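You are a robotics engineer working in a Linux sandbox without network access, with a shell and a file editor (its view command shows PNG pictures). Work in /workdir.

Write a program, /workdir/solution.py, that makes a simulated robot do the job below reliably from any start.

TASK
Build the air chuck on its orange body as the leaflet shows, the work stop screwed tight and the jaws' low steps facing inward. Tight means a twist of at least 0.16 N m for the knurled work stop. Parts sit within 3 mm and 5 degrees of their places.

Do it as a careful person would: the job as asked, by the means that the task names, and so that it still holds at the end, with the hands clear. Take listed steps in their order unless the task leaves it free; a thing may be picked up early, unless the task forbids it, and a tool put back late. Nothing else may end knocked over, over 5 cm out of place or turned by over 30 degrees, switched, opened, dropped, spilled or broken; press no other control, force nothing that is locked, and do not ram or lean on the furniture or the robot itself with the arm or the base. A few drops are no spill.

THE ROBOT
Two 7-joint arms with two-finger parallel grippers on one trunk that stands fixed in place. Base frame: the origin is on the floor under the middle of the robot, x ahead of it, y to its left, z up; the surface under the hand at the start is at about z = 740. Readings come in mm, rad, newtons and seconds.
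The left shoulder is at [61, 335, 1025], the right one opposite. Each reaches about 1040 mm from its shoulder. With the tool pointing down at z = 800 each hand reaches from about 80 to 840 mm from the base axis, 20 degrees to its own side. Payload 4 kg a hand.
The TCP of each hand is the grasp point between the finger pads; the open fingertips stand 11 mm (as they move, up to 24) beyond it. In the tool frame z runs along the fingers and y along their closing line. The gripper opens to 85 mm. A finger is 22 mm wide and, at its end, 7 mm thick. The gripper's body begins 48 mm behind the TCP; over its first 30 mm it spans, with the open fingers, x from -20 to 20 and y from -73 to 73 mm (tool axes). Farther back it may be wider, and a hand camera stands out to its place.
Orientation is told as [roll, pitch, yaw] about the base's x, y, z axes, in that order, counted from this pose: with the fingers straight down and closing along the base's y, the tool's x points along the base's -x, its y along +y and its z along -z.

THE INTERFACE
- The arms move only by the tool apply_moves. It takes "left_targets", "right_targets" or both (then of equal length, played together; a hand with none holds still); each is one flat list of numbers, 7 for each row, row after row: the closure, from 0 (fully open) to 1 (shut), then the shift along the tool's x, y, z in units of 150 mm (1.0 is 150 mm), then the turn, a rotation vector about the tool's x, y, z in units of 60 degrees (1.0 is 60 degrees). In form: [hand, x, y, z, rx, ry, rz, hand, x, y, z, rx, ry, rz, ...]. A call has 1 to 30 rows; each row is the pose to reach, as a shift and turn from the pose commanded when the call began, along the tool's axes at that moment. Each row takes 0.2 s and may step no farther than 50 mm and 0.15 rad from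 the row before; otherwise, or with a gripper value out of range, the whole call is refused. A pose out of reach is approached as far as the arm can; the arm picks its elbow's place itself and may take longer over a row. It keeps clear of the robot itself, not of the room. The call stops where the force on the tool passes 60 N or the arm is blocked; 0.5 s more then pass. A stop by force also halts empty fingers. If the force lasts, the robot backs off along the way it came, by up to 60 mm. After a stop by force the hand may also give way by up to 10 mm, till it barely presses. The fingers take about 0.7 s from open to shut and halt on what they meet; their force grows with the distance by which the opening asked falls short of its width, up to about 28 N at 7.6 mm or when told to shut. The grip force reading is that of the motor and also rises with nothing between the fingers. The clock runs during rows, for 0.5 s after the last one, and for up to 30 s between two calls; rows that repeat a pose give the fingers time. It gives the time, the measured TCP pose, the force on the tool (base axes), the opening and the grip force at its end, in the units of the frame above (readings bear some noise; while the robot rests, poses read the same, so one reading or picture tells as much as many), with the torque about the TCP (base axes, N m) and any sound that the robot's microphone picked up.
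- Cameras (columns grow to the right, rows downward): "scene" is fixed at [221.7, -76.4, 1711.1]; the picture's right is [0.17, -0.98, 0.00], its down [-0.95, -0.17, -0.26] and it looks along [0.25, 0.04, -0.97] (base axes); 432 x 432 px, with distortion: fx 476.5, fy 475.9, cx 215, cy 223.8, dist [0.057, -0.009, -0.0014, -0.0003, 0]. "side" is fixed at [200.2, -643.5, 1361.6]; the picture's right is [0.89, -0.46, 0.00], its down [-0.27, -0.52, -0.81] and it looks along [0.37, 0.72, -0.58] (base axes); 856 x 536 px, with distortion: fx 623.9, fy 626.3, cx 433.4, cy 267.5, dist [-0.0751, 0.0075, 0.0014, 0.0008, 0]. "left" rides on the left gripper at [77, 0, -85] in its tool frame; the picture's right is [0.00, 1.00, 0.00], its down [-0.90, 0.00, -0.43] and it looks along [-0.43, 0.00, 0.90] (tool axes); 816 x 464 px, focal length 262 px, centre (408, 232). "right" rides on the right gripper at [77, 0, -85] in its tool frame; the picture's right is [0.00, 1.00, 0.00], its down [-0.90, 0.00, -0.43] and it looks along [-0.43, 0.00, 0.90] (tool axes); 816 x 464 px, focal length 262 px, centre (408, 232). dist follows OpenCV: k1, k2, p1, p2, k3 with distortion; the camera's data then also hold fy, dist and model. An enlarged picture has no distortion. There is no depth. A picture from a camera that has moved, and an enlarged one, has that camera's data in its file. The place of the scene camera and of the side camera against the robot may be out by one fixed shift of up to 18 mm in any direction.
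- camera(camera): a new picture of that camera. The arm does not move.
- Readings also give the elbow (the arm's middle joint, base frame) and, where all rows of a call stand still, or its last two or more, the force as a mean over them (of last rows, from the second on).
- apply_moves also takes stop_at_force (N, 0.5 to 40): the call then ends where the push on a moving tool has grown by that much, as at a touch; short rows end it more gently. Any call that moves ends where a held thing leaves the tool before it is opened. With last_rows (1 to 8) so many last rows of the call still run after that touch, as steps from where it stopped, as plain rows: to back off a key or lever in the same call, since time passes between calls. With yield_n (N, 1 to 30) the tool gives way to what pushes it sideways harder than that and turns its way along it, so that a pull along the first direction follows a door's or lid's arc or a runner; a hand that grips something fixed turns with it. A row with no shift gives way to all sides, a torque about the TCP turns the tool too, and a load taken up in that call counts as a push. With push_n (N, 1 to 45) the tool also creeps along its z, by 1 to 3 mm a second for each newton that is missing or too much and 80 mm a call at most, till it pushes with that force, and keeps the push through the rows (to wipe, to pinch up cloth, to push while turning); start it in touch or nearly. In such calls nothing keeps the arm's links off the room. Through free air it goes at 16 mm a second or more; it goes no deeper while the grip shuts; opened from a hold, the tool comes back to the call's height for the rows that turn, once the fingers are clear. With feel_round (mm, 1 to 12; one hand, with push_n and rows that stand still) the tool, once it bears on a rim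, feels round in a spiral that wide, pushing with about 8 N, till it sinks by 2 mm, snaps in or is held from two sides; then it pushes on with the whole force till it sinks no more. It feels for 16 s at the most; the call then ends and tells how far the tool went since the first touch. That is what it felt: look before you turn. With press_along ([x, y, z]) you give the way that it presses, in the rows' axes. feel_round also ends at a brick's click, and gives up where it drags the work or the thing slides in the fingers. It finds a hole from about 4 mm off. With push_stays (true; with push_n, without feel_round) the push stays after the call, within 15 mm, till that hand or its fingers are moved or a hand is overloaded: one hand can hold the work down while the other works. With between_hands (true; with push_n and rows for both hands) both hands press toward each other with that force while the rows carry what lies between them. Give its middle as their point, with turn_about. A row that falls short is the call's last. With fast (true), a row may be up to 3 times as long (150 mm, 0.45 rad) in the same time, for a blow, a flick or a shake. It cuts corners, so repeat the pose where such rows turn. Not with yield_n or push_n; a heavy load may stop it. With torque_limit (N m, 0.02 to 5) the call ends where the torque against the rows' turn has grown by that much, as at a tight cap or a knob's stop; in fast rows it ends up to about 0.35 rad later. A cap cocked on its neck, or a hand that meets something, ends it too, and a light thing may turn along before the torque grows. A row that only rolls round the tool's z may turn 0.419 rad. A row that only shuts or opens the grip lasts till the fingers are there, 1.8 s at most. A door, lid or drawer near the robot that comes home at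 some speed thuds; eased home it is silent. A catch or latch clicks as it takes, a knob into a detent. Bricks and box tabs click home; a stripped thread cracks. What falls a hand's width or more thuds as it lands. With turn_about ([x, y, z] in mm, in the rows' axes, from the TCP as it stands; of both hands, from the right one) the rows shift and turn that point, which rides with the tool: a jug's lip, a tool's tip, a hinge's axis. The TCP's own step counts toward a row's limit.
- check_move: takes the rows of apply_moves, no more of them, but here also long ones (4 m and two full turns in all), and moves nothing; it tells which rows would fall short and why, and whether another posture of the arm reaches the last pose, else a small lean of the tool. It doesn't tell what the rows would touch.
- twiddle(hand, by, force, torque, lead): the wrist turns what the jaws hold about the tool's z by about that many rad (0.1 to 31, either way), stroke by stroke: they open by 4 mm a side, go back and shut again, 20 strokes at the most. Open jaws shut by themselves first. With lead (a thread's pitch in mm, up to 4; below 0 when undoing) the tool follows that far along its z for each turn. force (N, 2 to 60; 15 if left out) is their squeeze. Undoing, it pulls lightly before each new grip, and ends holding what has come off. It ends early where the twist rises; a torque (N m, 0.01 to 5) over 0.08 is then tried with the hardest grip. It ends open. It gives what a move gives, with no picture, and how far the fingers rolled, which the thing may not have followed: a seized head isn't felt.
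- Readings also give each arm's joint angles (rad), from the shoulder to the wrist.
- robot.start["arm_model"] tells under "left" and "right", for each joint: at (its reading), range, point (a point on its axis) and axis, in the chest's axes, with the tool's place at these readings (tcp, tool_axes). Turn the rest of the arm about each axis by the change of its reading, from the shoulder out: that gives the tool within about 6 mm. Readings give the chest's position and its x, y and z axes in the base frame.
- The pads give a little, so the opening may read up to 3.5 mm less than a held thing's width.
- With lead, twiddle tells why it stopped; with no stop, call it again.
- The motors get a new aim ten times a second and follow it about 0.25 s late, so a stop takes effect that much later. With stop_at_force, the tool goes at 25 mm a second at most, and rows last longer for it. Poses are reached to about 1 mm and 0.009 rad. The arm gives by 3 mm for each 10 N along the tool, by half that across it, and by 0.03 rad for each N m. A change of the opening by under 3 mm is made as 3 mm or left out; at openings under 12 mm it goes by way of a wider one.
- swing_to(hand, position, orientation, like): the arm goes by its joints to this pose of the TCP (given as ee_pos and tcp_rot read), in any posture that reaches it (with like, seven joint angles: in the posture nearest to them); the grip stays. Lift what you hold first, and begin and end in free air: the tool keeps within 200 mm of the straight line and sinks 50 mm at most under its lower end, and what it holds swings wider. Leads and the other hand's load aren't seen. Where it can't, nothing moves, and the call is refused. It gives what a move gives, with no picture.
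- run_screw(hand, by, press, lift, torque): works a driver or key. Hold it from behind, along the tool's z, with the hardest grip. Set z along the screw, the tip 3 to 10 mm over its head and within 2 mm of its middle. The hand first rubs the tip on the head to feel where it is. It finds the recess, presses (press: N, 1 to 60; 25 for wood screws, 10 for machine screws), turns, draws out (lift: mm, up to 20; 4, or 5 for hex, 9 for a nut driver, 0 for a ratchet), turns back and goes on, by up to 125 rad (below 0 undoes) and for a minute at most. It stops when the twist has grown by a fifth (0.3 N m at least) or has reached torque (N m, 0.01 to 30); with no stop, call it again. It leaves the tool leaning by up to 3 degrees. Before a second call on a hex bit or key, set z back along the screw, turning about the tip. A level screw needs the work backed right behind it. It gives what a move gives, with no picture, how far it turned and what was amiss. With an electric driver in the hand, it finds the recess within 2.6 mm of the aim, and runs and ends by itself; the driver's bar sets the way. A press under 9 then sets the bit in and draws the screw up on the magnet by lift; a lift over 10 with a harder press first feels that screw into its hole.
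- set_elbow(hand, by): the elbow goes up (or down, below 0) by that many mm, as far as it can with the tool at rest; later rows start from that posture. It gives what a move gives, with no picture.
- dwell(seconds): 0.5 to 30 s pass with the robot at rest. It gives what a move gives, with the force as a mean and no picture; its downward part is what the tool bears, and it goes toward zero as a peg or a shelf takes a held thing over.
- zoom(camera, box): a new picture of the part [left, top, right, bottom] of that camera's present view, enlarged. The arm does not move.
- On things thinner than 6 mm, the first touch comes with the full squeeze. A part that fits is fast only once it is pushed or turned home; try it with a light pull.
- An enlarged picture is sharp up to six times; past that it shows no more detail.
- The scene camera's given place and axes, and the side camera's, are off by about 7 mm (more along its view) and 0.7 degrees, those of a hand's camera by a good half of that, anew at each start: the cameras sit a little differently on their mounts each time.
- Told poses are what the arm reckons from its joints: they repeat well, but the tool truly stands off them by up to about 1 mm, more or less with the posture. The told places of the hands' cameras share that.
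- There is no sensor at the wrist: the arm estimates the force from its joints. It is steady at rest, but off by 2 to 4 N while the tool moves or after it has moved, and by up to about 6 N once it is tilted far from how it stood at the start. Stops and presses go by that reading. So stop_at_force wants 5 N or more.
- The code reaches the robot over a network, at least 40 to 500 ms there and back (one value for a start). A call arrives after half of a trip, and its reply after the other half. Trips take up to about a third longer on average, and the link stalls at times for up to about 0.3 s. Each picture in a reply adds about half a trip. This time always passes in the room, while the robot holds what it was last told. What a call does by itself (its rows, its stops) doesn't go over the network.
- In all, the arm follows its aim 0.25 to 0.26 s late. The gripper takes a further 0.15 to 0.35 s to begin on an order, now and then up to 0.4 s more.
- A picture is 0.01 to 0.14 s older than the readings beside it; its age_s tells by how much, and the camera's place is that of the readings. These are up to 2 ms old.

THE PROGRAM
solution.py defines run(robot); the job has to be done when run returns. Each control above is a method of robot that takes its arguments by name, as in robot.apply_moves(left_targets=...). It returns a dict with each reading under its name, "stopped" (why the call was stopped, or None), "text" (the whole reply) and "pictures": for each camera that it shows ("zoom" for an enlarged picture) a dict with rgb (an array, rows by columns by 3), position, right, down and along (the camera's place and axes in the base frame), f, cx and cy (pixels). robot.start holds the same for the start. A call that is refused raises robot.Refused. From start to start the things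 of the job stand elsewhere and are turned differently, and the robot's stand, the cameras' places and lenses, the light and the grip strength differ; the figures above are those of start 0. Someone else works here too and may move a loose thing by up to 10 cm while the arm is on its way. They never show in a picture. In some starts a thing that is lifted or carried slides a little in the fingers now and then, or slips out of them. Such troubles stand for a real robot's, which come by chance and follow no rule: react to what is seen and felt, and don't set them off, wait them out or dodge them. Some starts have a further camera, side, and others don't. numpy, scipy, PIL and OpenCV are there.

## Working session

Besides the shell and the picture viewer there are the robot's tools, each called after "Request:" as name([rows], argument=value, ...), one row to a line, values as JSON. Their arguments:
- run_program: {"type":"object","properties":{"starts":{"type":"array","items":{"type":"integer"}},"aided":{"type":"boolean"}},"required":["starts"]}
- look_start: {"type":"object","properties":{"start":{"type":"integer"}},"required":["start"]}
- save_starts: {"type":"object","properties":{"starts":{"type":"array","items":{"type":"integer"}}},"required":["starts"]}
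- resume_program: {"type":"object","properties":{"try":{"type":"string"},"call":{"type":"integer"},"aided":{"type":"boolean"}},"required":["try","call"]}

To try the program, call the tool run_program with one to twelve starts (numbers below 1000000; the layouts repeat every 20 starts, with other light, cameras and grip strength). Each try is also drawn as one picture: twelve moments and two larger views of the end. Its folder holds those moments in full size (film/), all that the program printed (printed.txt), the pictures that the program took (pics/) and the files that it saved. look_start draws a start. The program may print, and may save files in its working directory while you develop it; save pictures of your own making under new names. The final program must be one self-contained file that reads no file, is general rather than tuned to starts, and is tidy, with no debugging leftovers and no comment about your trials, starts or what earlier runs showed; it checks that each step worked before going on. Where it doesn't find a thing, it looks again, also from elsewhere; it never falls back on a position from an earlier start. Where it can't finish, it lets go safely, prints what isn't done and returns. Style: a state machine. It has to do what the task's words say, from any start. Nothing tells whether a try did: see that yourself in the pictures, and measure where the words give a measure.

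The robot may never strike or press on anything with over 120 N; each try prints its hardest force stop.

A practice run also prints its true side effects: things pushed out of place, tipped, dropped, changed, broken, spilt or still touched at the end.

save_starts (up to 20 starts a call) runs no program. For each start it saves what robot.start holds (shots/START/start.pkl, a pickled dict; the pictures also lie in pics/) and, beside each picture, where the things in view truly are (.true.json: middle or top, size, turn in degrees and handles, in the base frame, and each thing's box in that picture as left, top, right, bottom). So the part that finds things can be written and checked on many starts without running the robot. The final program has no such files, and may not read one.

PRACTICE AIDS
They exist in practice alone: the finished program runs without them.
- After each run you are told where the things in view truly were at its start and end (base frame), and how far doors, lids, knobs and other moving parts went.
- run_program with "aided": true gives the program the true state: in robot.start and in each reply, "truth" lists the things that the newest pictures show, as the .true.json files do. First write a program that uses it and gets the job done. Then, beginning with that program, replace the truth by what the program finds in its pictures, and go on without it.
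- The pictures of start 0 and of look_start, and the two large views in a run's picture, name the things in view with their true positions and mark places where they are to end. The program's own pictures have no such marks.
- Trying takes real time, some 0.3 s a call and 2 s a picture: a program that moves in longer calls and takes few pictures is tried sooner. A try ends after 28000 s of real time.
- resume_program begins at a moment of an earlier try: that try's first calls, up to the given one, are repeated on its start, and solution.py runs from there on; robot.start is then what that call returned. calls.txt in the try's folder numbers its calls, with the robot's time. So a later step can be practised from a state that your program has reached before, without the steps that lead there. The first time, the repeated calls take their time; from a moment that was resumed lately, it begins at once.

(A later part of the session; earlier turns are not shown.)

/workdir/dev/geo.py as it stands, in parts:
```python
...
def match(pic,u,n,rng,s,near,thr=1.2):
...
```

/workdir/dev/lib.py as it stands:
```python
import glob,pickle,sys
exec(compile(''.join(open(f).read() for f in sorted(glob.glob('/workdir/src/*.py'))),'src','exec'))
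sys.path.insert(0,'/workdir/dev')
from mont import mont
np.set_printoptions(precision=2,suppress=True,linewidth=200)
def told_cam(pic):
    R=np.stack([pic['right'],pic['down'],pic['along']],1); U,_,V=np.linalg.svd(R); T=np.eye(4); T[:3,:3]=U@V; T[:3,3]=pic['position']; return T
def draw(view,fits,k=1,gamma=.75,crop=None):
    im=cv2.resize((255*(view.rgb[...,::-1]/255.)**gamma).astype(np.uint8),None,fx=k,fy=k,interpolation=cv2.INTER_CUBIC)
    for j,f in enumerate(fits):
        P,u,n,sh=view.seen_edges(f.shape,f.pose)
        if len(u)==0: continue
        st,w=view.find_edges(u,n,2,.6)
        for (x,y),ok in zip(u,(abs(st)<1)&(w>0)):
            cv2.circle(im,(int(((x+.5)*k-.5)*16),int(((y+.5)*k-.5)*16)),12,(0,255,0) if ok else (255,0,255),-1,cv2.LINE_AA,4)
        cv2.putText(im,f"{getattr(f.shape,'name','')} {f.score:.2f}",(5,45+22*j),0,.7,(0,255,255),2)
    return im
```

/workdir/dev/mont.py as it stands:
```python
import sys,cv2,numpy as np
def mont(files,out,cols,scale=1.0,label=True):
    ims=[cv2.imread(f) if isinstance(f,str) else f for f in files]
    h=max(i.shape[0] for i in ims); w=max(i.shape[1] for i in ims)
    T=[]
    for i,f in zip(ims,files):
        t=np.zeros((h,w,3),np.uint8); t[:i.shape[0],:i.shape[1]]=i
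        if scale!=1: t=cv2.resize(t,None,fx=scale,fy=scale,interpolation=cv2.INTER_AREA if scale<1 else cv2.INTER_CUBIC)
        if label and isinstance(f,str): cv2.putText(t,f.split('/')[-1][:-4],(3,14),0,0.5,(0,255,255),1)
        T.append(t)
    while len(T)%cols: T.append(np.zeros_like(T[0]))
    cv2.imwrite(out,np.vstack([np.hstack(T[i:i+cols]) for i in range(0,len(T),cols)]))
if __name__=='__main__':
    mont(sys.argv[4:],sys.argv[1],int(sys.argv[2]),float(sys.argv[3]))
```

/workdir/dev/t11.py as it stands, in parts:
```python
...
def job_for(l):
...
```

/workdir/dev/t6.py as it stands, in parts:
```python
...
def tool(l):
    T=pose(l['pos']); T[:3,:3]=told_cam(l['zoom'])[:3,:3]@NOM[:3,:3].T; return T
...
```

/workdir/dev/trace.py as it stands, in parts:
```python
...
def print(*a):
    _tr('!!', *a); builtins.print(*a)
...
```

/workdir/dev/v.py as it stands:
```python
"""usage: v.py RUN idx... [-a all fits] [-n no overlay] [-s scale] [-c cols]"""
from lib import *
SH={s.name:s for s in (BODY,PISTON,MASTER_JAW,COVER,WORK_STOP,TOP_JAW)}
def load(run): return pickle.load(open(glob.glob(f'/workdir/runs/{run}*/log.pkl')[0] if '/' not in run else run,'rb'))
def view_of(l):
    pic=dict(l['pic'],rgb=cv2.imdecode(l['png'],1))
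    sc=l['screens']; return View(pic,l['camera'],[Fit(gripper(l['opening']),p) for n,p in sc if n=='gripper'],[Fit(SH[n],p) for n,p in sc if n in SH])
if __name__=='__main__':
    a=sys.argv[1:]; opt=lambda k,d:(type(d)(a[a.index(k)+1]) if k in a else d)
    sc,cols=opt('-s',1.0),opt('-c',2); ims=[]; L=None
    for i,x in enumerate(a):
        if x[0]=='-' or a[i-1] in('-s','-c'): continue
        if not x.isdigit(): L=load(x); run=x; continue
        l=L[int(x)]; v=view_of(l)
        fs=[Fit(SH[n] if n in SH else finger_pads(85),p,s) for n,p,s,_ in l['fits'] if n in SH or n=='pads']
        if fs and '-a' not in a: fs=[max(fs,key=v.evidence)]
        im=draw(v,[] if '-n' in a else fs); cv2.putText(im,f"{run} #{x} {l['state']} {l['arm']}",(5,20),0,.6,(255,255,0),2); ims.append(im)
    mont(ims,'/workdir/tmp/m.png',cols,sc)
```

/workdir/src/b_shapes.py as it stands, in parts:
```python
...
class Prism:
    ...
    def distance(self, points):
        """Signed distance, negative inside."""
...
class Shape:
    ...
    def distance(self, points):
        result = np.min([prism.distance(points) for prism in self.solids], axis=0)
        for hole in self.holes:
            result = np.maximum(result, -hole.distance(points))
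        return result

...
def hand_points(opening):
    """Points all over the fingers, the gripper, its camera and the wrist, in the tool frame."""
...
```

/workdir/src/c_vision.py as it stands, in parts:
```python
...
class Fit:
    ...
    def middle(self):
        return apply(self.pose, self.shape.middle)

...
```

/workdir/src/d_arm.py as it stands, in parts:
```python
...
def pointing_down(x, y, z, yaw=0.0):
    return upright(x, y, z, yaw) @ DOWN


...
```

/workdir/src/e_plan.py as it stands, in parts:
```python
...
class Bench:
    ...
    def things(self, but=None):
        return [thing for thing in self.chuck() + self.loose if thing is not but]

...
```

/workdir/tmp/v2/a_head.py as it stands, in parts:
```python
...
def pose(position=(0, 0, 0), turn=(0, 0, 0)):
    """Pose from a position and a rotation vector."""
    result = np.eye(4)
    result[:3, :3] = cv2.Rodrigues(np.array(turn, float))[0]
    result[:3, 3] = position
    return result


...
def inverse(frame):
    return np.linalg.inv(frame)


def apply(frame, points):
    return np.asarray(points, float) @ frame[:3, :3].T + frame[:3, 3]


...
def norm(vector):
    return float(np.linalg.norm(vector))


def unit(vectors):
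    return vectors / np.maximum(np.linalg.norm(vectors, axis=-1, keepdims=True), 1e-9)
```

```bash
cd /workdir && cat > dev/t17.py <<'E'
from t11 import *
L=load('014_start16')
l=L[113]; b=job_for(L[112]).bench
print([(f.shape.name,f.middle.round().tolist()) for f in b.things()])
for p,lean,yaw,w in (((441.8,-124.9,770.1),(-724,304),4.317,40),((447.7,-96.9,810.4),(-740,329),4.3,46),((442.9,-96.3,825.4),(-732,331),4.289,52),((461.6,-75.7,865.9),(-728,300),4.318,52)):
    T=pose(p,np.r_[lean,0]/1000)@pointing_down(0,0,0,yaw); H=hand_points(w); P=apply(T,H)
    for f in b.things():
        d=f.shape.distance(apply(inverse(f.pose),P))
        if d.min()<60: print(p,f.shape.name,round(d.min(),1),H[d.argmin()].round(),'tool frame:',apply(inverse(T),f.middle).round())
E
python3 dev/t17.py; python3 dev/v.py 014_start16 113 136 -n -s .7
```

```text
[('orange body', [535.0, 80.0, 778.0]), ('piston', [535.0, 80.0, 789.0]), ('master jaw', [516.0, 47.0, 788.0]), ('master jaw', [516.0, 113.0, 789.0]), ('master jaw', [573.0, 80.0, 789.0]), ('cover', [535.0, 80.0, 798.0]), ('work stop', [535.0, 80.0, 817.0]), ('top jaw', [515.0, 44.0, 820.0]), ('top jaw', [514.0, 116.0, 820.0])]
(441.8, -124.9, 770.1) orange body 28.8 [  96.   11. -100.] tool frame: [ 153.    7. -165.]
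(441.8, -124.9, 770.1) master jaw 30.0 [  96.   22. -100.] tool frame: [ 119.    2. -145.]
(441.8, -124.9, 770.1) cover 42.4 [  96.   11. -100.] tool frame: [ 139.    7. -179.]
(441.8, -124.9, 770.1) top jaw 31.8 [  45.    0. -160.] tool frame: [  95.    2. -166.]
(447.7, -96.9, 810.4) orange body 25.5 [  96.   11. -100.] tool frame: [ 159.    9. -121.]
(447.7, -96.9, 810.4) piston 51.8 [  96.   11. -100.] tool frame: [ 152.    9. -128.]
(447.7, -96.9, 810.4) master jaw 15.1 [  96.    0. -100.] tool frame: [ 126.    5. -100.]
(447.7, -96.9, 810.4) master jaw 58.3 [  96.   11. -100.] tool frame: [ 162.   43. -139.]
(447.7, -96.9, 810.4) cover 19.5 [  96.   11. -100.] tool frame: [ 145.    9. -134.]
(447.7, -96.9, 810.4) work stop 46.2 [  96.   11. -100.] tool frame: [ 131.    9. -147.]
(447.7, -96.9, 810.4) top jaw -1.9 [  96.    0. -100.] tool frame: [ 101.    4. -120.]
(447.7, -96.9, 810.4) top jaw 49.0 [  96.    0. -100.] tool frame: [ 146.  -25. -167.]
(442.9, -96.3, 825.4) orange body 43.0 [  96.   11. -100.] tool frame: [ 172.   12. -110.]
(442.9, -96.3, 825.4) master jaw 32.3 [  96.   11. -100.] tool frame: [138.   8. -90.]
(442.9, -96.3, 825.4) cover 36.9 [  96.   11. -100.] tool frame: [ 157.   11. -124.]
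(442.9, -96.3, 825.4) work stop 46.4 [  96.   11. -100.] tool frame: [ 144.   12. -137.]
(442.9, -96.3, 825.4) top jaw -0.3 [  96.   11. -100.] tool frame: [ 113.    8. -110.]
(442.9, -96.3, 825.4) top jaw 47.2 [  96.    0. -100.] tool frame: [ 158.  -22. -157.]
(461.6, -75.7, 865.9) master jaw 48.6 [ 96.   0. -74.] tool frame: [150.   3. -40.]
(461.6, -75.7, 865.9) cover 58.7 [ 96. -11. -74.] tool frame: [169.   8. -74.]
(461.6, -75.7, 865.9) top jaw 10.1 [ 96.   0. -74.] tool frame: [125.   3. -61.]
```

View /workdir/runs/014_start16/film.png

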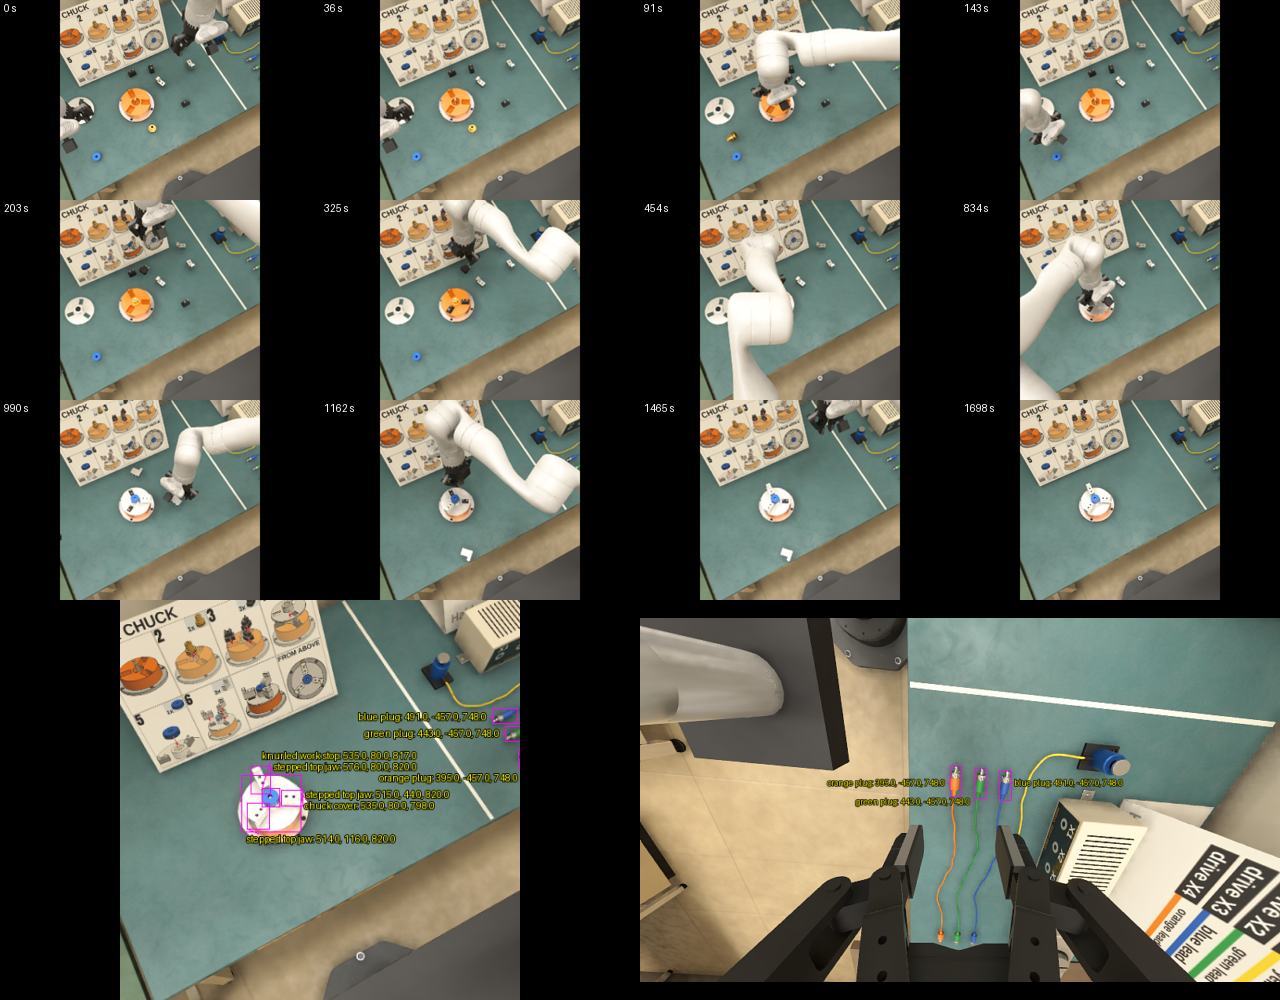

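```bash
cd /workdir && cat > dev/t18.py <<'E'
from lib import *
import re
d=pickle.load(open('shots/0/start.pkl','rb')); P=np.array(d['arm_model']['left']['point']); print(P.round(0).tolist(), d['arm_model']['left']['range'])
def bend(sh,tool,U=421,F=315):
    reach=apply(tool,(0,0,-310))-sh; D=norm(reach)
    inner=np.arccos(np.clip((D*D+F*F-U*U)/(2*D*F),-1,1))
    fore=apply(pose(turn=-inner*unit(np.cross(reach,(0,0,1)))),unit(reach))
    return np.arccos(fore@tool[:3,2])
rows=[]
for f in glob.glob('runs/01[1-4]*/trace.txt'):
    for l in open(f):
        m=re.match(r'\s+([lr]) t([\d.]+) \[(.*?)\] yaw(\S+) lean \[(.*?)\].*q567 \[(.*?)\]',l)
        if m:
            a=lambda s:np.array(s.split(),float); lean=a(m[5])/1000
            T=pose(a(m[3]),np.r_[lean,0])@pointing_down(0,0,0,float(m[4])); q=a(m[6])
            rows.append((bend(np.array([61,335 if m[1]=='l' else -335,1025]),T),q[1],norm(lean),q[0],f[5:16],float(m[2])))
R=np.array([r[:4] for r in rows]); e=R[:,0]-abs(R[:,1]); s=R[:,2]>.5
print(len(R),'err all',np.percentile(e,[1,10,50,90,99]),'slanted',np.percentile(e[s],[1,10,50,90,99]))
seen=set()
for r in rows:
    if (r[1]<.25 or r[1]>1.95 or abs(r[3])>1.8) and (r[4],r[5]//150) not in seen: seen.add((r[4],r[5]//150)); print(np.round(r[:4],2),r[4:])
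E
python3 dev/t18.py
```

```text
[[60.0, 330.0, -128.0], [61.0, 335.0, 0.0], [129.0, 334.0, 199.0], [193.0, 322.0, 399.0], [356.0, 195.0, 372.0], [440.0, 132.0, 357.0], [440.0, 132.0, 190.0]] [[-3.05433, 3.05433], [-2.19911, 2.19911], [-3.05433, 3.05433], [0.03491, 2.53073], [-3.05433, 3.05433], [-2.04204, 2.04204], [-3.05433, 3.05433]]
7718 err all [-0.3  -0.12 -0.01  0.01  0.61] slanted [-0.45 -0.03  0.19  0.64  0.88]
[ 2.01  2.03  0.66 -0.2 ] ('014_start2/', 167.2)
[0.89 0.17 0.91 0.46] ('014_start2/', 630.6)
[ 0.9   0.24  0.92 -0.36] ('011_start1/', 460.7)
[ 0.79  0.22  0.79 -0.69] ('011_start1/', 2024.0)
[ 0.8   0.22  0.79 -0.14] ('012_start4/', 189.0)
[ 0.26 -0.32  0.78 -0.68] ('014_start13', 431.1)
[ 1.83  1.96  0.66 -1.24] ('014_start13', 1119.7)
[0.21 0.22 0.01 0.21] ('013_start8/', 88.1)
[0.33 0.7  0.61 1.82] ('014_start15', 362.1)
[ 0.74  0.15  0.78 -0.52] ('014_start15', 637.9)
[ 0.91  0.16  0.91 -1.07] ('014_start15', 1041.6)
[ 1.96  1.96  0.66 -0.02] ('014_start15', 1100.3)
[ 0.17  0.14  0.54 -0.83] ('014_start4/', 243.8)
[0.9  0.02 0.91 0.58] ('014_start4/', 406.2)
[ 0.93 -0.1   0.92 -0.23] ('014_start4/', 575.0)
[ 0.91 -0.21  0.91  1.38] ('014_start4/', 1281.7)
[0.8  0.21 0.78 0.78] ('014_start4/', 1357.5)
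[ 0.91  0.24  0.92 -0.11] ('013_start6/', 363.6)
[0.16 0.02 0.63 0.47] ('012_start5/', 108.5)
[ 0.92  0.24  0.92 -0.7 ] ('012_start5/', 723.5)
[1.97 1.96 0.66 0.24] ('012_start5/', 1778.5)
[0.91 0.22 0.92 0.22] ('012_start5/', 2037.3)
[ 0.87  0.23  0.87 -0.24] ('011_start2/', 395.7)
[1.98 1.97 0.82 0.02] ('011_start2/', 642.2)
[ 0.91  0.09  0.91 -0.81] ('013_start5/', 665.3)
[0.92 0.2  0.91 0.6 ] ('014_start16', 126.5)
[ 0.28  0.22  0.52 -0.49] ('014_start16', 952.2)
```

```bash
cd /workdir && python3 dev/s.py 014_start14 | cut -c1-125 | sed -n 4,42p; grep -B10 -A3 "does not go in" runs/014_start14/trace.txt | cut -c1-150| sed 's/q567 \[[^]]*\]//'
```

```text
  !!   truth chuck piston [556.0, 87.0, 804.0] tilt 0 yaw 176.0 [left piston 0]
  !! DROPPED master jaw over chuck tilt 2 [515.62  44.67 838.98] [left master jaw 1]
  !! Setback in carry: dropped on purpose [left master jaw 1]
  !!   truth master jaw [512.0, 55.0, 801.0] tilt 42 yaw 53.0 [left master jaw 1]
  !!   truth master jaw [512.0, 55.0, 801.0] tilt 42 yaw 53.0 [left master jaw 1]
  !!   truth master jaw [512.0, 55.0, 801.0] tilt 42 yaw 53.0 [left master jaw 1]
  !!   truth master jaw [512.0, 55.0, 801.0] tilt 42 yaw 53.0 [left master jaw 1]
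    pick left master jaw None cost 9.7 margin 2.3 w 20 slants 52 52
  !! Setback in pick: the master jaw lies otherwise than it seemed [left master jaw None]
    pick right master jaw 1 cost 13.4 margin 2.0 w 14 slants 42 0
  !! Setback in carry: the right arm stopped short: stopped in row 4 (right hand): the held thing left the tool; the commande
  !!   truth master jaw [514.0, 44.0, 794.0] tilt 38 yaw 60.0 [right master jaw 1]
    pick left master jaw None cost 3.1 margin 5.4 w 14 slants 1 38
  !! DROPPED master jaw over chuck tilt 11 [555.65  70.35 839.73] [right master jaw 2]
  !! Setback in carry: dropped on purpose [right master jaw 2]
  !!   truth master jaw [687.0, -24.0, 756.0] tilt 90 yaw 92.0 [right master jaw 2]
  !!   truth master jaw [687.0, -24.0, 756.0] tilt 90 yaw 92.0 [right master jaw 2]
  !!   truth master jaw [687.0, -24.0, 756.0] tilt 90 yaw 92.0 [right master jaw 2]
  !!   truth master jaw [687.0, -24.0, 756.0] tilt 90 yaw 92.0 [right master jaw 2]
  !!   truth master jaw [687.0, -24.0, 756.0] tilt 90 yaw 92.0 [right master jaw 2]
  !!   truth master jaw [687.0, -24.0, 756.0] tilt 90 yaw 92.0 [right master jaw 2]
  !!   truth master jaw [687.0, -24.0, 756.0] tilt 90 yaw 92.0 [right master jaw 2]
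  !!   truth master jaw [687.0, -24.0, 756.0] tilt 90 yaw 92.0 [right master jaw 2]
  !!   truth master jaw [687.0, -24.0, 756.0] tilt 90 yaw 92.0 [right master jaw 2]
    pick left master jaw None cost 9.9 margin 3.8 w 20 slants 38 52
  !! Setback in pick: the master jaw is no longer where it was [left master jaw None]
  !!   truth master jaw [687.0, -24.0, 756.0] tilt 90 yaw 92.0 [left master jaw None]
  !!   truth master jaw [687.0, -24.0, 756.0] tilt 90 yaw 92.0 [left master jaw None]
  !!   truth master jaw [687.0, -24.0, 756.0] tilt 90 yaw 92.0 [left master jaw None]
  !!   truth master jaw [687.0, -24.0, 756.0] tilt 90 yaw 92.0 [left master jaw None]
    pick left master jaw None cost 4.9 margin 5.9 w 20 slants 34 15
  !! Setback in pick: the master jaw is no longer where it was [left master jaw None]
  !!   truth master jaw [687.0, -24.0, 756.0] tilt 90 yaw 92.0 [left master jaw None]
  !!   truth master jaw [687.0, -24.0, 756.0] tilt 90 yaw 92.0 [left master jaw None]
    pick right master jaw None cost 3.3 margin 6.0 w 14 slants 53 38
  !! Setback in pick: the right arm stopped short: stopped in row 15 (right hand): the force on the tool changed by as much a
  !!   truth master jaw [687.0, -24.0, 756.0] tilt 90 yaw 92.0 [right master jaw None]
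    pick right master jaw None cost 3.3 margin 6.0 w 14 slants 53 38
  !! DROPPED master jaw over table tilt 42 [511.37 -77.89 820.66] [left master jaw 2]
== aim  cpu 1224
      #205 master jaw 0.88 ev298 [573.06  79.3  821.23] yaw 179.5 tilt 0.1
      hold True shift [ 0.18  0.01 -0.17] turn [ 0.06  0.13 -0.36]
      #206 orange body 0.92 ev723 [535.11  79.35 778.53] yaw 120.3 tilt 0.0 d [ 0.03 -0.59 -0.14] [ 0.01  0.   -0.01]
   l t1925.6 [573.1  79.5 842.7] yaw3.142 lean [3. 5.] w 14.0 38.7 F [2.2, -0.9, -0.2]  
   l t1927.6 [573.7  79.7 832. ] yaw3.142 lean [-4.  2.] w 14.0 39.0 F [1.9, -0.5, -0.9]  
== insert  cpu 1225
   l t1929.7 [573.5  79.5 826.9] yaw3.141 lean [-4.  2.] w 14.0 39.2 F [1.1, -0.1, -0.6]  ["stopped in row 6 (left hand): the 
   l t1931.5 [573.5  79.6 826.3] yaw3.141 lean [-4.  2.] w 14.0 38.8 F [1.3, 1.1, -1.7]  ["stopped in row 4 (left hand): the f
      gap 13.55 miss [-0.57  0.17]
!! Setback in insert: the master jaw does not go in
== recover  cpu 1225
== carry  cpu 1225
   l t1933.4 [573.4  79.2 872.6] yaw3.141 lean [-4.  2.] w 14.0 38.7 F [3.1, -0.7, -3.8]  
```

```bash
cd /workdir && wc -l src/*.py && cat dev/build.py && cat src/a_head.py src/b_shapes.py
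```

```text
  103 src/a_head.py
  236 src/b_shapes.py
  300 src/c_vision.py
  184 src/d_arm.py
  277 src/e_plan.py
  417 src/f_job.py
 1517 total
import glob,sys,re
src=''.join(open(f).read() for f in sorted(glob.glob('/workdir/src/*.py')))
src=re.sub(r'\n{4,}','\n\n\n',src)
if 'final' not in sys.argv:
    job=src[src.index('class Job'):]
    states=sorted(set(re.findall(r'self\.(\w+)',' '.join(re.findall(r'(?:return|state =) (self\.\w+(?: if .* else self\.\w+)?)\n',job))))&set(re.findall(r'def (\w+)\(self\):',job)))
    src+='\n\n_STATES = %r\n'%states+open('/workdir/dev/trace.py').read()
    for f in sys.argv[1:]: src+='\n\n'+open(f).read()
    print(states)
open('/workdir/solution.py','w').write(src)
compile(src,'solution.py','exec'); print(len(src.split('\n')),'lines')
"""Builds the air chuck: piston, master jaws, cover, work stop, top jaws.

Every part is found by fitting its edge model to pictures of the hand cameras, measured again
between the fingers, set down under a force limit and checked in its place.  A part that was
moved or has slipped out is looked for again and, where it lies on its side, stood up first.
Lengths are in mm, angles in rad, and a pose is a 4 x 4 matrix in the base frame.
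"""
from dataclasses import dataclass, replace
from functools import cached_property, lru_cache
from itertools import islice, product

import cv2
import numpy as np
from scipy.ndimage import maximum_filter
from scipy.spatial.transform import Rotation

TAU = 2 * np.pi
QUARTER = TAU / 4


# ------------------------------------------------------------------------------------- poses

def pose(position=(0, 0, 0), turn=(0, 0, 0)):
    """Pose from a position and a rotation vector."""
    result = np.eye(4)
    result[:3, :3] = cv2.Rodrigues(np.array(turn, float))[0]
    result[:3, 3] = position
    return result


def upright(x, y, z, yaw=0.0):
    return pose((x, y, z), (0, 0, yaw))


def spin(angle):
    return pose(turn=(0, 0, angle))


def pitch(angle):
    return pose(turn=(0, angle, 0))


def inverse(frame):
    return np.linalg.inv(frame)


def apply(frame, points):
    return np.asarray(points, float) @ frame[:3, :3].T + frame[:3, 3]


def shifted(frame, by):
    return pose(by) @ frame


def raised(frame, by):
    return shifted(frame, (0, 0, by))


def turned(frame, turn, about):
    """The pose turned by a rotation vector about a point."""
    return pose(about, turn) @ pose(-np.asarray(about, float)) @ frame


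def between(one, other, share):
    step = inverse(one) @ other
    return one @ pose(share * step[:3, 3], share * turn_of(step))


def close(one, other, distance, angle):
    step = inverse(one) @ other
    return norm(step[:3, 3]) < distance and norm(turn_of(step)) < angle


def turn_of(frame):
    return Rotation.from_matrix(frame[:3, :3]).as_rotvec()


def yaw_of(frame):
    """Twist about the vertical of a pose that is not upside down."""
    return np.arctan2(frame[1, 0] - frame[0, 1], frame[0, 0] + frame[1, 1])


def tilt_of(frame):
    return np.arccos(np.clip(frame[2, 2], -1, 1))


def lean_of(frame):
    """The rotation vector that tips the vertical into the pose's z."""
    return unit(np.array([-frame[1, 2], frame[0, 2], 0])) * tilt_of(frame)


def wrap(angle, period=TAU):
    return (angle + period / 2) % period - period / 2


def norm(vector):
    return float(np.linalg.norm(vector))


def unit(vectors):
    return vectors / np.maximum(np.linalg.norm(vectors, axis=-1, keepdims=True), 1e-9)


# ------------------------------------------------------------------------------------ shapes

def segment(start, end, spacing):
    """Points along a straight edge, each followed by its tangent."""
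    start, end = np.array(start, float), np.array(end, float)
    count = max(2, int(norm(end - start) / spacing))
    points = start + np.outer(np.arange(1, count + 1) / (count + 1), end - start)
    return np.hstack([points, np.tile(unit(end - start), (count, 1))])


@dataclass
class Prism:
    """An upright box (half sizes hx, hy) or cylinder (radius hx), or a hole of that form."""
    z0: float
    z1: float
    hx: float
    hy: float = None
    x: float = 0.0
    y: float = 0.0
    top: float = 0.0        # chamfers
    bottom: float = 0.0
    hole: bool = False
    turn: float = 0.0       # about the shape's axis

    def __post_init__(self):
        self.frame = spin(self.turn) @ pose((self.x, self.y, 0))
        self.unframe = inverse(self.frame)

    def distance(self, points):
        """Signed distance, negative inside."""
        x, y, z = np.moveaxis(apply(self.unframe, points), -1, 0)
        if self.hy is None:
            side = np.hypot(x, y) - self.hx
        else:
            side = np.maximum(abs(x) - self.hx, abs(y) - self.hy)
        bevel = np.maximum(0, np.maximum(z - self.z1 + self.top, self.z0 + self.bottom - z))
        if self.hole:
            return np.maximum(side - bevel, np.maximum(z - self.z1 - 0.5, self.z0 - z - self.bottom))
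        return np.maximum(side + bevel, np.maximum(z - self.z1, self.z0 - z))

    def placed(self, edges):
        return np.hstack([apply(self.frame, edges[:, :3]), edges[:, 3:] @ self.frame[:3, :3].T])

    def outline(self, grow, z, spacing):
        hx = self.hx + grow
        if self.hy is None:
            angle = np.linspace(0, TAU, max(16, int(TAU * hx / spacing)), endpoint=False)
            cos, sin = np.cos(angle), np.sin(angle)
            return self.placed(np.c_[hx * cos, hx * sin, z + 0 * cos, -sin, cos, 0 * cos])
        hy = self.hy + grow
        corners = [(hx, hy, z), (-hx, hy, z), (-hx, -hy, z), (hx, -hy, z)]
        return self.placed(np.vstack([segment(corners[i - 1], corners[i], spacing) for i in range(4)]))

    def rims(self, spacing):
        sign = 1 if self.hole else -1
        levels = {(0, self.z1 - self.top), (sign * self.top, self.z1),
                  (0, self.z0 + self.bottom), (sign * self.bottom, self.z0)}
        return np.vstack([self.outline(grow, z, spacing) for grow, z in sorted(levels)])

    def sides(self, eye, spacing):
        """The upright edges of a box, or the outline of a cylinder as seen from the eye."""
        if self.hy is None:
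            ex, ey, _ = apply(self.unframe, eye)
            half = np.arccos(min(1, self.hx / max(np.hypot(ex, ey), 1e-6)))
            angles = np.arctan2(ey, ex) + np.array([-half, half])
            feet = self.hx * np.c_[np.cos(angles), np.sin(angles)]
        else:
            feet = [(i * self.hx, j * self.hy) for i in (-1, 1) for j in (-1, 1)]
        return self.placed(np.vstack([segment((*foot, self.z0 + self.bottom), (*foot, self.z1 - self.top), spacing)
                                      for foot in feet]))

    def hides(self, points, eye, margin):
        """Which points have this prism, grown sideways by the margin, between them and the eye."""
        start = apply(self.unframe, points)
        way = apply(self.unframe, eye) - start
        way[abs(way) < 1e-9] = 1e-9
        slabs = [(2, self.z0, self.z1)]
        near, far = np.zeros(len(start)), np.ones(len(start))
        if self.hy is None:
            length = (way[:, :2] ** 2).sum(1)
            middle = -(start[:, :2] * way[:, :2]).sum(1) / length
            square = middle ** 2 - ((start[:, :2] ** 2).sum(1) - (self.hx + margin) ** 2) / length
            half = np.sqrt(np.maximum(square, 0))
            near, far = np.maximum(near, middle - half), np.minimum(far, middle + half)
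        else:
            slabs += [(0, -self.hx - margin, self.hx + margin), (1, -self.hy - margin, self.hy + margin)]
        for axis, low, high in slabs:
            a, b = (low - start[:, axis]) / way[:, axis], (high - start[:, axis]) / way[:, axis]
            near, far = np.maximum(near, np.minimum(a, b)), np.minimum(far, np.maximum(a, b))
        return (far - near) * np.linalg.norm(way, axis=1) > 1.2


class Shape:
    """A thing made of prisms, with the edges that a camera sees on it."""
    SIGHT = np.r_[0.4, 0.8, 1.3, np.arange(2, 12, 1.0), np.arange(12, 70, 2.0)]

    def __init__(self, name, prisms, period=TAU, spacing=1.3, lines=()):
        self.name, self.period, self.spacing = name, period, spacing     # period 0: round
        self.solids = [prism for prism in prisms if not prism.hole]
        self.holes = [prism for prism in prisms if prism.hole]
        rims = np.vstack([prism.rims(spacing) for prism in prisms] + list(lines))
        self.rims = rims[self.on_an_edge(rims[:, :3])]
        self.points = self.rims[:, :3]
        self.height = max(prism.z1 for prism in self.solids)
        self.middle = np.array([0, 0, self.height / 2])
        self.radius = np.linalg.norm(self.points - self.middle, axis=1).max()

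    def distance(self, points):
        result = np.min([prism.distance(points) for prism in self.solids], axis=0)
        for hole in self.holes:
            result = np.maximum(result, -hole.distance(points))
        return result

    def on_an_edge(self, points):
        """Leaves out the rims that lie buried where two prisms meet."""
        around = points[:, None] + 0.15 * np.vstack([np.eye(3), -np.eye(3)])
        distance = self.distance(around)
        return (distance.max(1) > 0.05) & (distance.min(1) < 0.05)

    def edges(self, eye, thin=1):
        """Points and tangents of the edges that the shape does not hide from the eye itself."""
        edges = np.vstack([self.rims] + [prism.sides(eye, self.spacing) for prism in self.solids])[::thin]
        sight = edges[:, None, :3] + unit(eye - edges[:, :3])[:, None] * self.SIGHT[:, None]
        return edges[self.distance(sight).min(1) > -0.06]

    def turns(self, step):
        """Turns about its axis that cover all looks of the shape."""
        return np.arange(0, (self.period or step) - 0.01, step)

    def aligned(self, frame, like):
        """Of the poses in which the shape looks as in the frame, the one nearest to another pose."""
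        turn = yaw_of(inverse(frame) @ like)
        return frame @ spin(turn - wrap(turn, self.period) if self.period else turn)

    def attitudes(self, tilts, step=QUARTER):
        """The shape tipped by each of the tilts, to sides that are a step apart, at all yaws."""
        for tilt in tilts:
            if np.sin(tilt) < 0.01:
                yield from (spin(yaw) @ pitch(tilt) for yaw in self.turns(0.2))
            else:
                yield from (spin(yaw) @ pitch(tilt) @ spin(side)
                            for yaw, side in product(np.arange(0, TAU, 0.22), self.turns(step)))

    def resting(self, attitude, spot):
        """The pose in that attitude with the middle above the spot and the lowest point level with it."""
        under = np.r_[apply(attitude, self.middle)[:2], apply(attitude, self.points)[:, 2].min()]
        return shifted(attitude, spot - under)


def threefold(**prism):
    return [Prism(turn=k * TAU / 3, **prism) for k in range(3)]


JAW_CIRCLE = 37.9           # radius of the middles of the pockets
BODY = Shape("orange body", [
    Prism(0, 10.15, 70.85), Prism(10.15, 46, 57.77, top=0.8), Prism(46, 77.25, 4.08, top=1.05),
    Prism(30.05, 46, 15.9, top=0.85, hole=True),
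    *threefold(z0=30.1, z1=46, hx=15.94, hy=10.26, x=JAW_CIRCLE, top=0.87, hole=True)], TAU / 3, 2.6)
PISTON = Shape("piston", [
    Prism(0, 15.85, 15.58, top=0.4, bottom=0.85), Prism(15.85, 37, 9.99, top=0.4),
    Prism(0, 37, 4.33, top=0.4, bottom=0.8, hole=True)], 0,
    lines=[Prism(0, 0, 15.58).outline(0, z, 1.3) for z in (6.5, 9.4)])
MASTER_JAW = Shape("master jaw", [
    Prism(0, 15.63, 15.59, 10, top=0.4, bottom=0.8), Prism(15.63, 30, 12, 7, top=0.8),
    *[Prism(30, 38, 2.51, x=x, top=0.9) for x in (-7, 7)]], np.pi)
COVER = Shape("cover", [
    Prism(0, 5.1, 57.85, top=0.4, bottom=0.4), Prism(5.1, 24, 16.9, top=0.4),
    Prism(0, 24, 10.39, top=0.35, bottom=0.8, hole=True),
    *threefold(z0=0, z1=5.1, hx=12.5, hy=7.52, x=JAW_CIRCLE, top=0.35, bottom=0.8, hole=True)], TAU / 3, 2.2)
WORK_STOP = Shape("work stop", [
    Prism(0, 3, 11), Prism(3, 14, 16, top=0.45, bottom=0.45),
    Prism(0, 14, 4.32, top=0.42, bottom=0.8, hole=True)], 0)
TOP_JAW = Shape("top jaw", [                     # the high step is toward +x
    Prism(0, 26, 20, 9, top=0.4, bottom=0.8), Prism(26, 40, 5.31, 8.6, x=14.27, top=0.6),
    *[Prism(0, 26, 2.74, x=x, top=0.42, bottom=0.8, hole=True) for x in (-9.98, 4)]])


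def tip_reach(opening):
    """How far the fingertips stand beyond the TCP: the fingers swing on 57 mm links."""
    return np.sqrt(57.15 ** 2 - (opening / 2 - 6) ** 2) - 32.6


def gripper(opening):
    """The gripper's bulk, in the tool frame."""
    tip, half = tip_reach(opening), opening / 2
    prisms = [Prism(-130, -48, 40, 40)]
    for side in (-1, 1):
        prisms += [Prism(tip - 37.5, tip, 11, 3.5, y=side * (half + 3.5)),
                   Prism(tip - 40, tip - 7, 8, 6, y=side * (half + 12)),
                   Prism(-70, tip - 42, 20, (76 - half) / 2, y=side * (76 + half) / 2)]
    return Shape("gripper", prisms, spacing=20)


@lru_cache
def hand_points(opening):
    """Points all over the fingers, the gripper, its camera and the wrist, in the tool frame."""
    def section(x0, x1, y0, y1, z):
        corners = np.array([(x0, y0, z), (x1, y0, z), (x1, y1, z), (x0, y1, z)])
        return np.vstack([corners] + [segment(corners[i - 1], corners[i], 4 if z > -30 else 12)[:, :3] for i in range(4)])

    tip, half = tip_reach(opening), opening / 2
    depths, widths, backs = (0, 7, 10, 25, 42, 55, tip + 48), (11, 11, 11, 11, 14, 20, 20), (7, 7, 12, 16, 24, 38, 73 - half)
    finger = np.vstack([section(-np.interp(depth, depths, widths), np.interp(depth, depths, widths),
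                                half, half + np.interp(depth, depths, backs), tip - depth)
                        for depth in (*range(0, 42, 4), 48, 55, tip + 48)])
    return np.vstack([finger, finger * (1, -1, 1), section(-20, 20, -73, 73, -78),
                      *[section(55, 96, -22, 22, z) for z in (-74, -100)],
                      *[Prism(0, 0, 45).outline(0, z, 14)[:, :3] for z in range(-80, -320, -20)]])


def finger_pads(opening):
    """The clean edges of the two pads, in the tool frame."""
    tip, width, corner = tip_reach(opening), 10.97, 1.34
    rear, edges = tip - 37.4, []
    for side in (-1, 1):
        face, layer, back = (side * (opening / 2 + y) for y in (0.06, 1.63, 6.68))
        edges += [segment((width, y, rear), (width, y, tip - 5), 1) for y in (face, layer, back)]
        edges += [segment((width, layer, rear), (width, back, rear), 0.5),
                  segment((width - corner, face, tip - corner), (width - corner, back, tip - corner), 0.5),
                  segment((6, face, tip), (-6, face, tip), 1),
                  segment((-width, face, rear), (-width, face, tip - 5), 1),
                  segment((-width, face, rear), (width, face, rear), 1)]
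    return Wire(np.vstack(edges))


class Wire:
    """Edges that are always in sight."""
    radius, spacing = 20, 1

    def __init__(self, edges):
        self.rims, self.middle = edges, edges[:, :3].mean(0)

    def edges(self, eye, thin=1):
        return self.rims[::thin]
```

```bash
cd /workdir && cat src/d_arm.py
```

```text
# -------------------------------------------------------------------------------------- arms

class Fault(Exception):
    """A step did not work."""


DOWN = np.diag([-1.0, 1, -1, 1])        # turns an upright pose into a tool that points down
OPEN, SHUT = 85.0, 0.0


def pointing_down(x, y, z, yaw=0.0):
    return upright(x, y, z, yaw) @ DOWN


def slant_of(tool):
    return tilt_of(tool @ DOWN)


def backed(tool, by):
    return tool @ pose((0, 0, -by))


def told_pose(picture):
    result = pose(picture["position"])
    result[:3, :3] = Rotation.from_matrix(np.c_[picture["right"], picture["down"], picture["along"]]).as_matrix()
    return result


class Arm:
    """One arm with its gripper and its camera."""
    WRIST = (0, 0, -310)                # the wrist's middle in the tool frame
    NEAREST, FARTHEST = 265, 716        # its distance from the shoulder

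    def __init__(self, robot, name):
        self.robot, self.name, start = robot, name, robot.start
        self.side = 1 if name == "left" else -1
        self.shoulder = np.add(start["chest position"], start["arm_model"][name]["point"][1])
        self.asked = OPEN
        self.read(start)
        self.lens = start["pictures"][name]
        self.told_mount = inverse(self.tool) @ told_pose(self.lens)
        self.mount = self.told_mount

    def read(self, reply):
        self.stopped, self.opening = reply["stopped"], reply[self.name + "_grip_width"]
        self.tool = pose(reply[self.name + "_ee_pos"])
        self.tool[:3, :3] = Rotation.from_euler("xyz", reply[self.name + "_tcp_rot"]).as_matrix() @ DOWN[:3, :3]
        self.commanded, self.at_limit = self.tool.copy(), "out of reach" in reply["text"]
        rough = self.bearing(self.tool) + self.side * (2.65 - reply[self.name + "_joint angles"][6]) / 0.87
        self.yaw = rough + wrap(yaw_of(self.tool @ DOWN) - rough)       # counts the wrist's full turns

    @property
    def position(self):
        return self.tool[:3, 3]

    # reach

    def bearing(self, tool):
        x, y, _ = apply(tool, self.WRIST) - self.shoulder
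        return np.arctan2(y, x)

    def stretch(self, tool):
        return norm(apply(tool, self.WRIST) - self.shoulder)

    def twist(self, tool):
        """How far the wrist is wound from where the camera faces the shoulder: 0 to a full turn."""
        return (self.side * (yaw_of(tool @ DOWN) - self.bearing(tool)) + 0.1) % TAU - 0.1

    def wound(self, point, twist):
        """The tool pointing down at a point with that twist of the wrist."""
        return pointing_down(*point, self.bearing(pointing_down(*point)) + self.side * twist)

    def reaches(self, tool):
        return self.NEAREST <= self.stretch(tool) <= self.FARTHEST

    def strain(self, tool):
        """What speaks against a pose: full stretch, a slant (most of all in the arm's plane), the wrist's stops."""
        slant, twist = slant_of(tool), self.twist(tool)
        along = (spin(-self.bearing(tool)) @ tool)[0, 2]
        return (max(0, self.stretch(tool) - 680) / 20 + 4 * slant + 6 * along ** 2
                + 8 * max(0, 0.25 + slant - twist, twist - 5.9 + slant))

    def leaning(self, tool):
        """The pose, leaned about the TCP as far as it takes to bring the wrist within reach."""
        axis = unit(np.cross(tool[:3, 3] - self.shoulder, (0, 0, 1)))
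        way = 1 if self.stretch(tool) > self.FARTHEST else -1
        leaned = (turned(tool, way * angle * axis, tool[:3, 3]) for angle in np.arange(0, 0.5, 0.005))
        return next(filter(self.reaches, leaned), tool)

    # motion

    def path(self, *targets, step=35.0, turn=0.12):
        """Poses along straight lines through the targets, turning the way that the wrist can go."""
        def coordinates(tool, yaw):
            return np.r_[tool[:3, 3], lean_of(tool @ DOWN), yaw + wrap(yaw_of(tool @ DOWN) - yaw)]

        way = [coordinates(self.commanded, self.yaw)]
        for target in targets:
            end = coordinates(target, way[-1][6])
            twist = self.side * (end[6] - self.bearing(target))
            if not -0.25 < twist < TAU - 0.05 and abs(end[6] - way[-1][6]) > 0.05:
                end[6] += self.side * (self.twist(target) - twist)
            change = end - way[-1]
            count = int(np.ceil(max(norm(change[:3]) / step, norm(change[3:]) / turn, 1)))
            way += list(np.linspace(way[-1], end, count + 1)[1:])
        return [pose(at[:3], at[3:6]) @ pointing_down(0, 0, 0, at[6]) for at in way[1:]]

    def rows(self, poses):
        steps = [inverse(self.commanded) @ target for target in poses]
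        rows = [(1 - self.asked / OPEN, *step[:3, 3] / 150, *turn_of(step) / (np.pi / 3)) for step in steps]
        return {self.name + "_targets": np.ravel(rows).tolist()}

    def can_pass(self, *targets):
        """Asks the robot whether its joints allow a way through the targets."""
        try:
            reply = self.robot.check_move(**self.rows(self.path(*targets, step=400, turn=0.8)))
        except self.robot.Refused:
            return False
        return "fall short" not in reply["text"]

    def send(self, poses, **options):
        """Moves through the poses in one call.  True if nothing stopped the arm on its way."""
        self.read(self.robot.apply_moves(**self.rows(poses), **options))
        arrived = not self.stopped and not self.at_limit and close(self.tool, poses[-1], 8, 0.05)
        if arrived:
            self.commanded = between(poses[-1], self.tool, 0.25)
        return arrived

    def follow(self, poses, **options):
        for first in range(0, len(poses), 20):
            stage = poses[first:first + 20]
            if not self.send(stage + 2 * stage[-1:], **options):
                raise Fault(f"the {self.name} arm stopped short: {self.stopped or 'out of reach'}")

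    def go(self, target, step=35.0, **options):
        self.follow(self.path(target, step=step), **options)

    def rise_to(self, z):
        if self.position[2] < z - 2:
            way = self.path(raised(self.commanded, z - self.commanded[2, 3]), step=20)
            self.follow([self.leaning(tool) for tool in way])

    def straighten(self):
        """Brings a joint back from its end: the tool rises a little while it turns to point down."""
        self.send(self.path(self.leaning(pointing_down(*self.position + (0, 0, 30), self.yaw)), step=5), stop_at_force=15)

    def set_fingers(self, opening):
        self.asked = float(np.clip(opening, SHUT, OPEN))
        self.send([self.commanded])

    def twiddle(self, by, **options):
        self.read(self.robot.twiddle(hand=self.name, by=by, force=20, **options))
        self.asked = self.opening

    # sight

    def view(self, picture, known=()):
        self.tool[:3, :3] = told_pose(picture)[:3, :3] @ self.told_mount[:3, :3].T
        return View(picture, self.tool @ self.mount, [Fit(gripper(self.opening), self.tool.copy())], known)

    def look(self):
        return self.view(self.robot.camera(camera=self.name)["pictures"][self.name])

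    def zoom(self, point, radius, known=()):
        """An enlarged view of what lies within that radius of a point."""
        whole = View(self.lens, self.tool @ self.mount)
        half = whole.size / 2 * np.clip(2 * radius * whole.scale(point) / whole.size[1], 1 / 6, 1)
        middle = np.clip(whole.project(point), half, whole.size - half)
        box = [int(round(edge)) for edge in (*(middle - half), *(middle + half))]
        return self.view(self.robot.zoom(camera=self.name, box=box)["pictures"]["zoom"], known)

    def calibrate(self):
        """Finds where the camera truly sits from the look of the open fingers."""
        pads = finger_pads(self.opening - 0.2)
        view = self.zoom(apply(self.tool, pads.middle), 42)
        view.screens = []
        sight = unit(apply(self.tool, pads.middle) - view.eye)
        guesses = [shifted(self.tool, depth * sight) for depth in np.arange(-16, 17, 4)]
        fit = view.search(pads, guesses, 14, (0.005, 0.005, 0.005, 10, 10, 10), keep=4)[0]
        if fit.score < 0.6:
            raise Fault(f"the {self.name} camera does not show the fingers clearly")
        self.mount = shifted(self.mount, pads.middle - apply(inverse(self.tool) @ fit.pose, pads.middle))
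```

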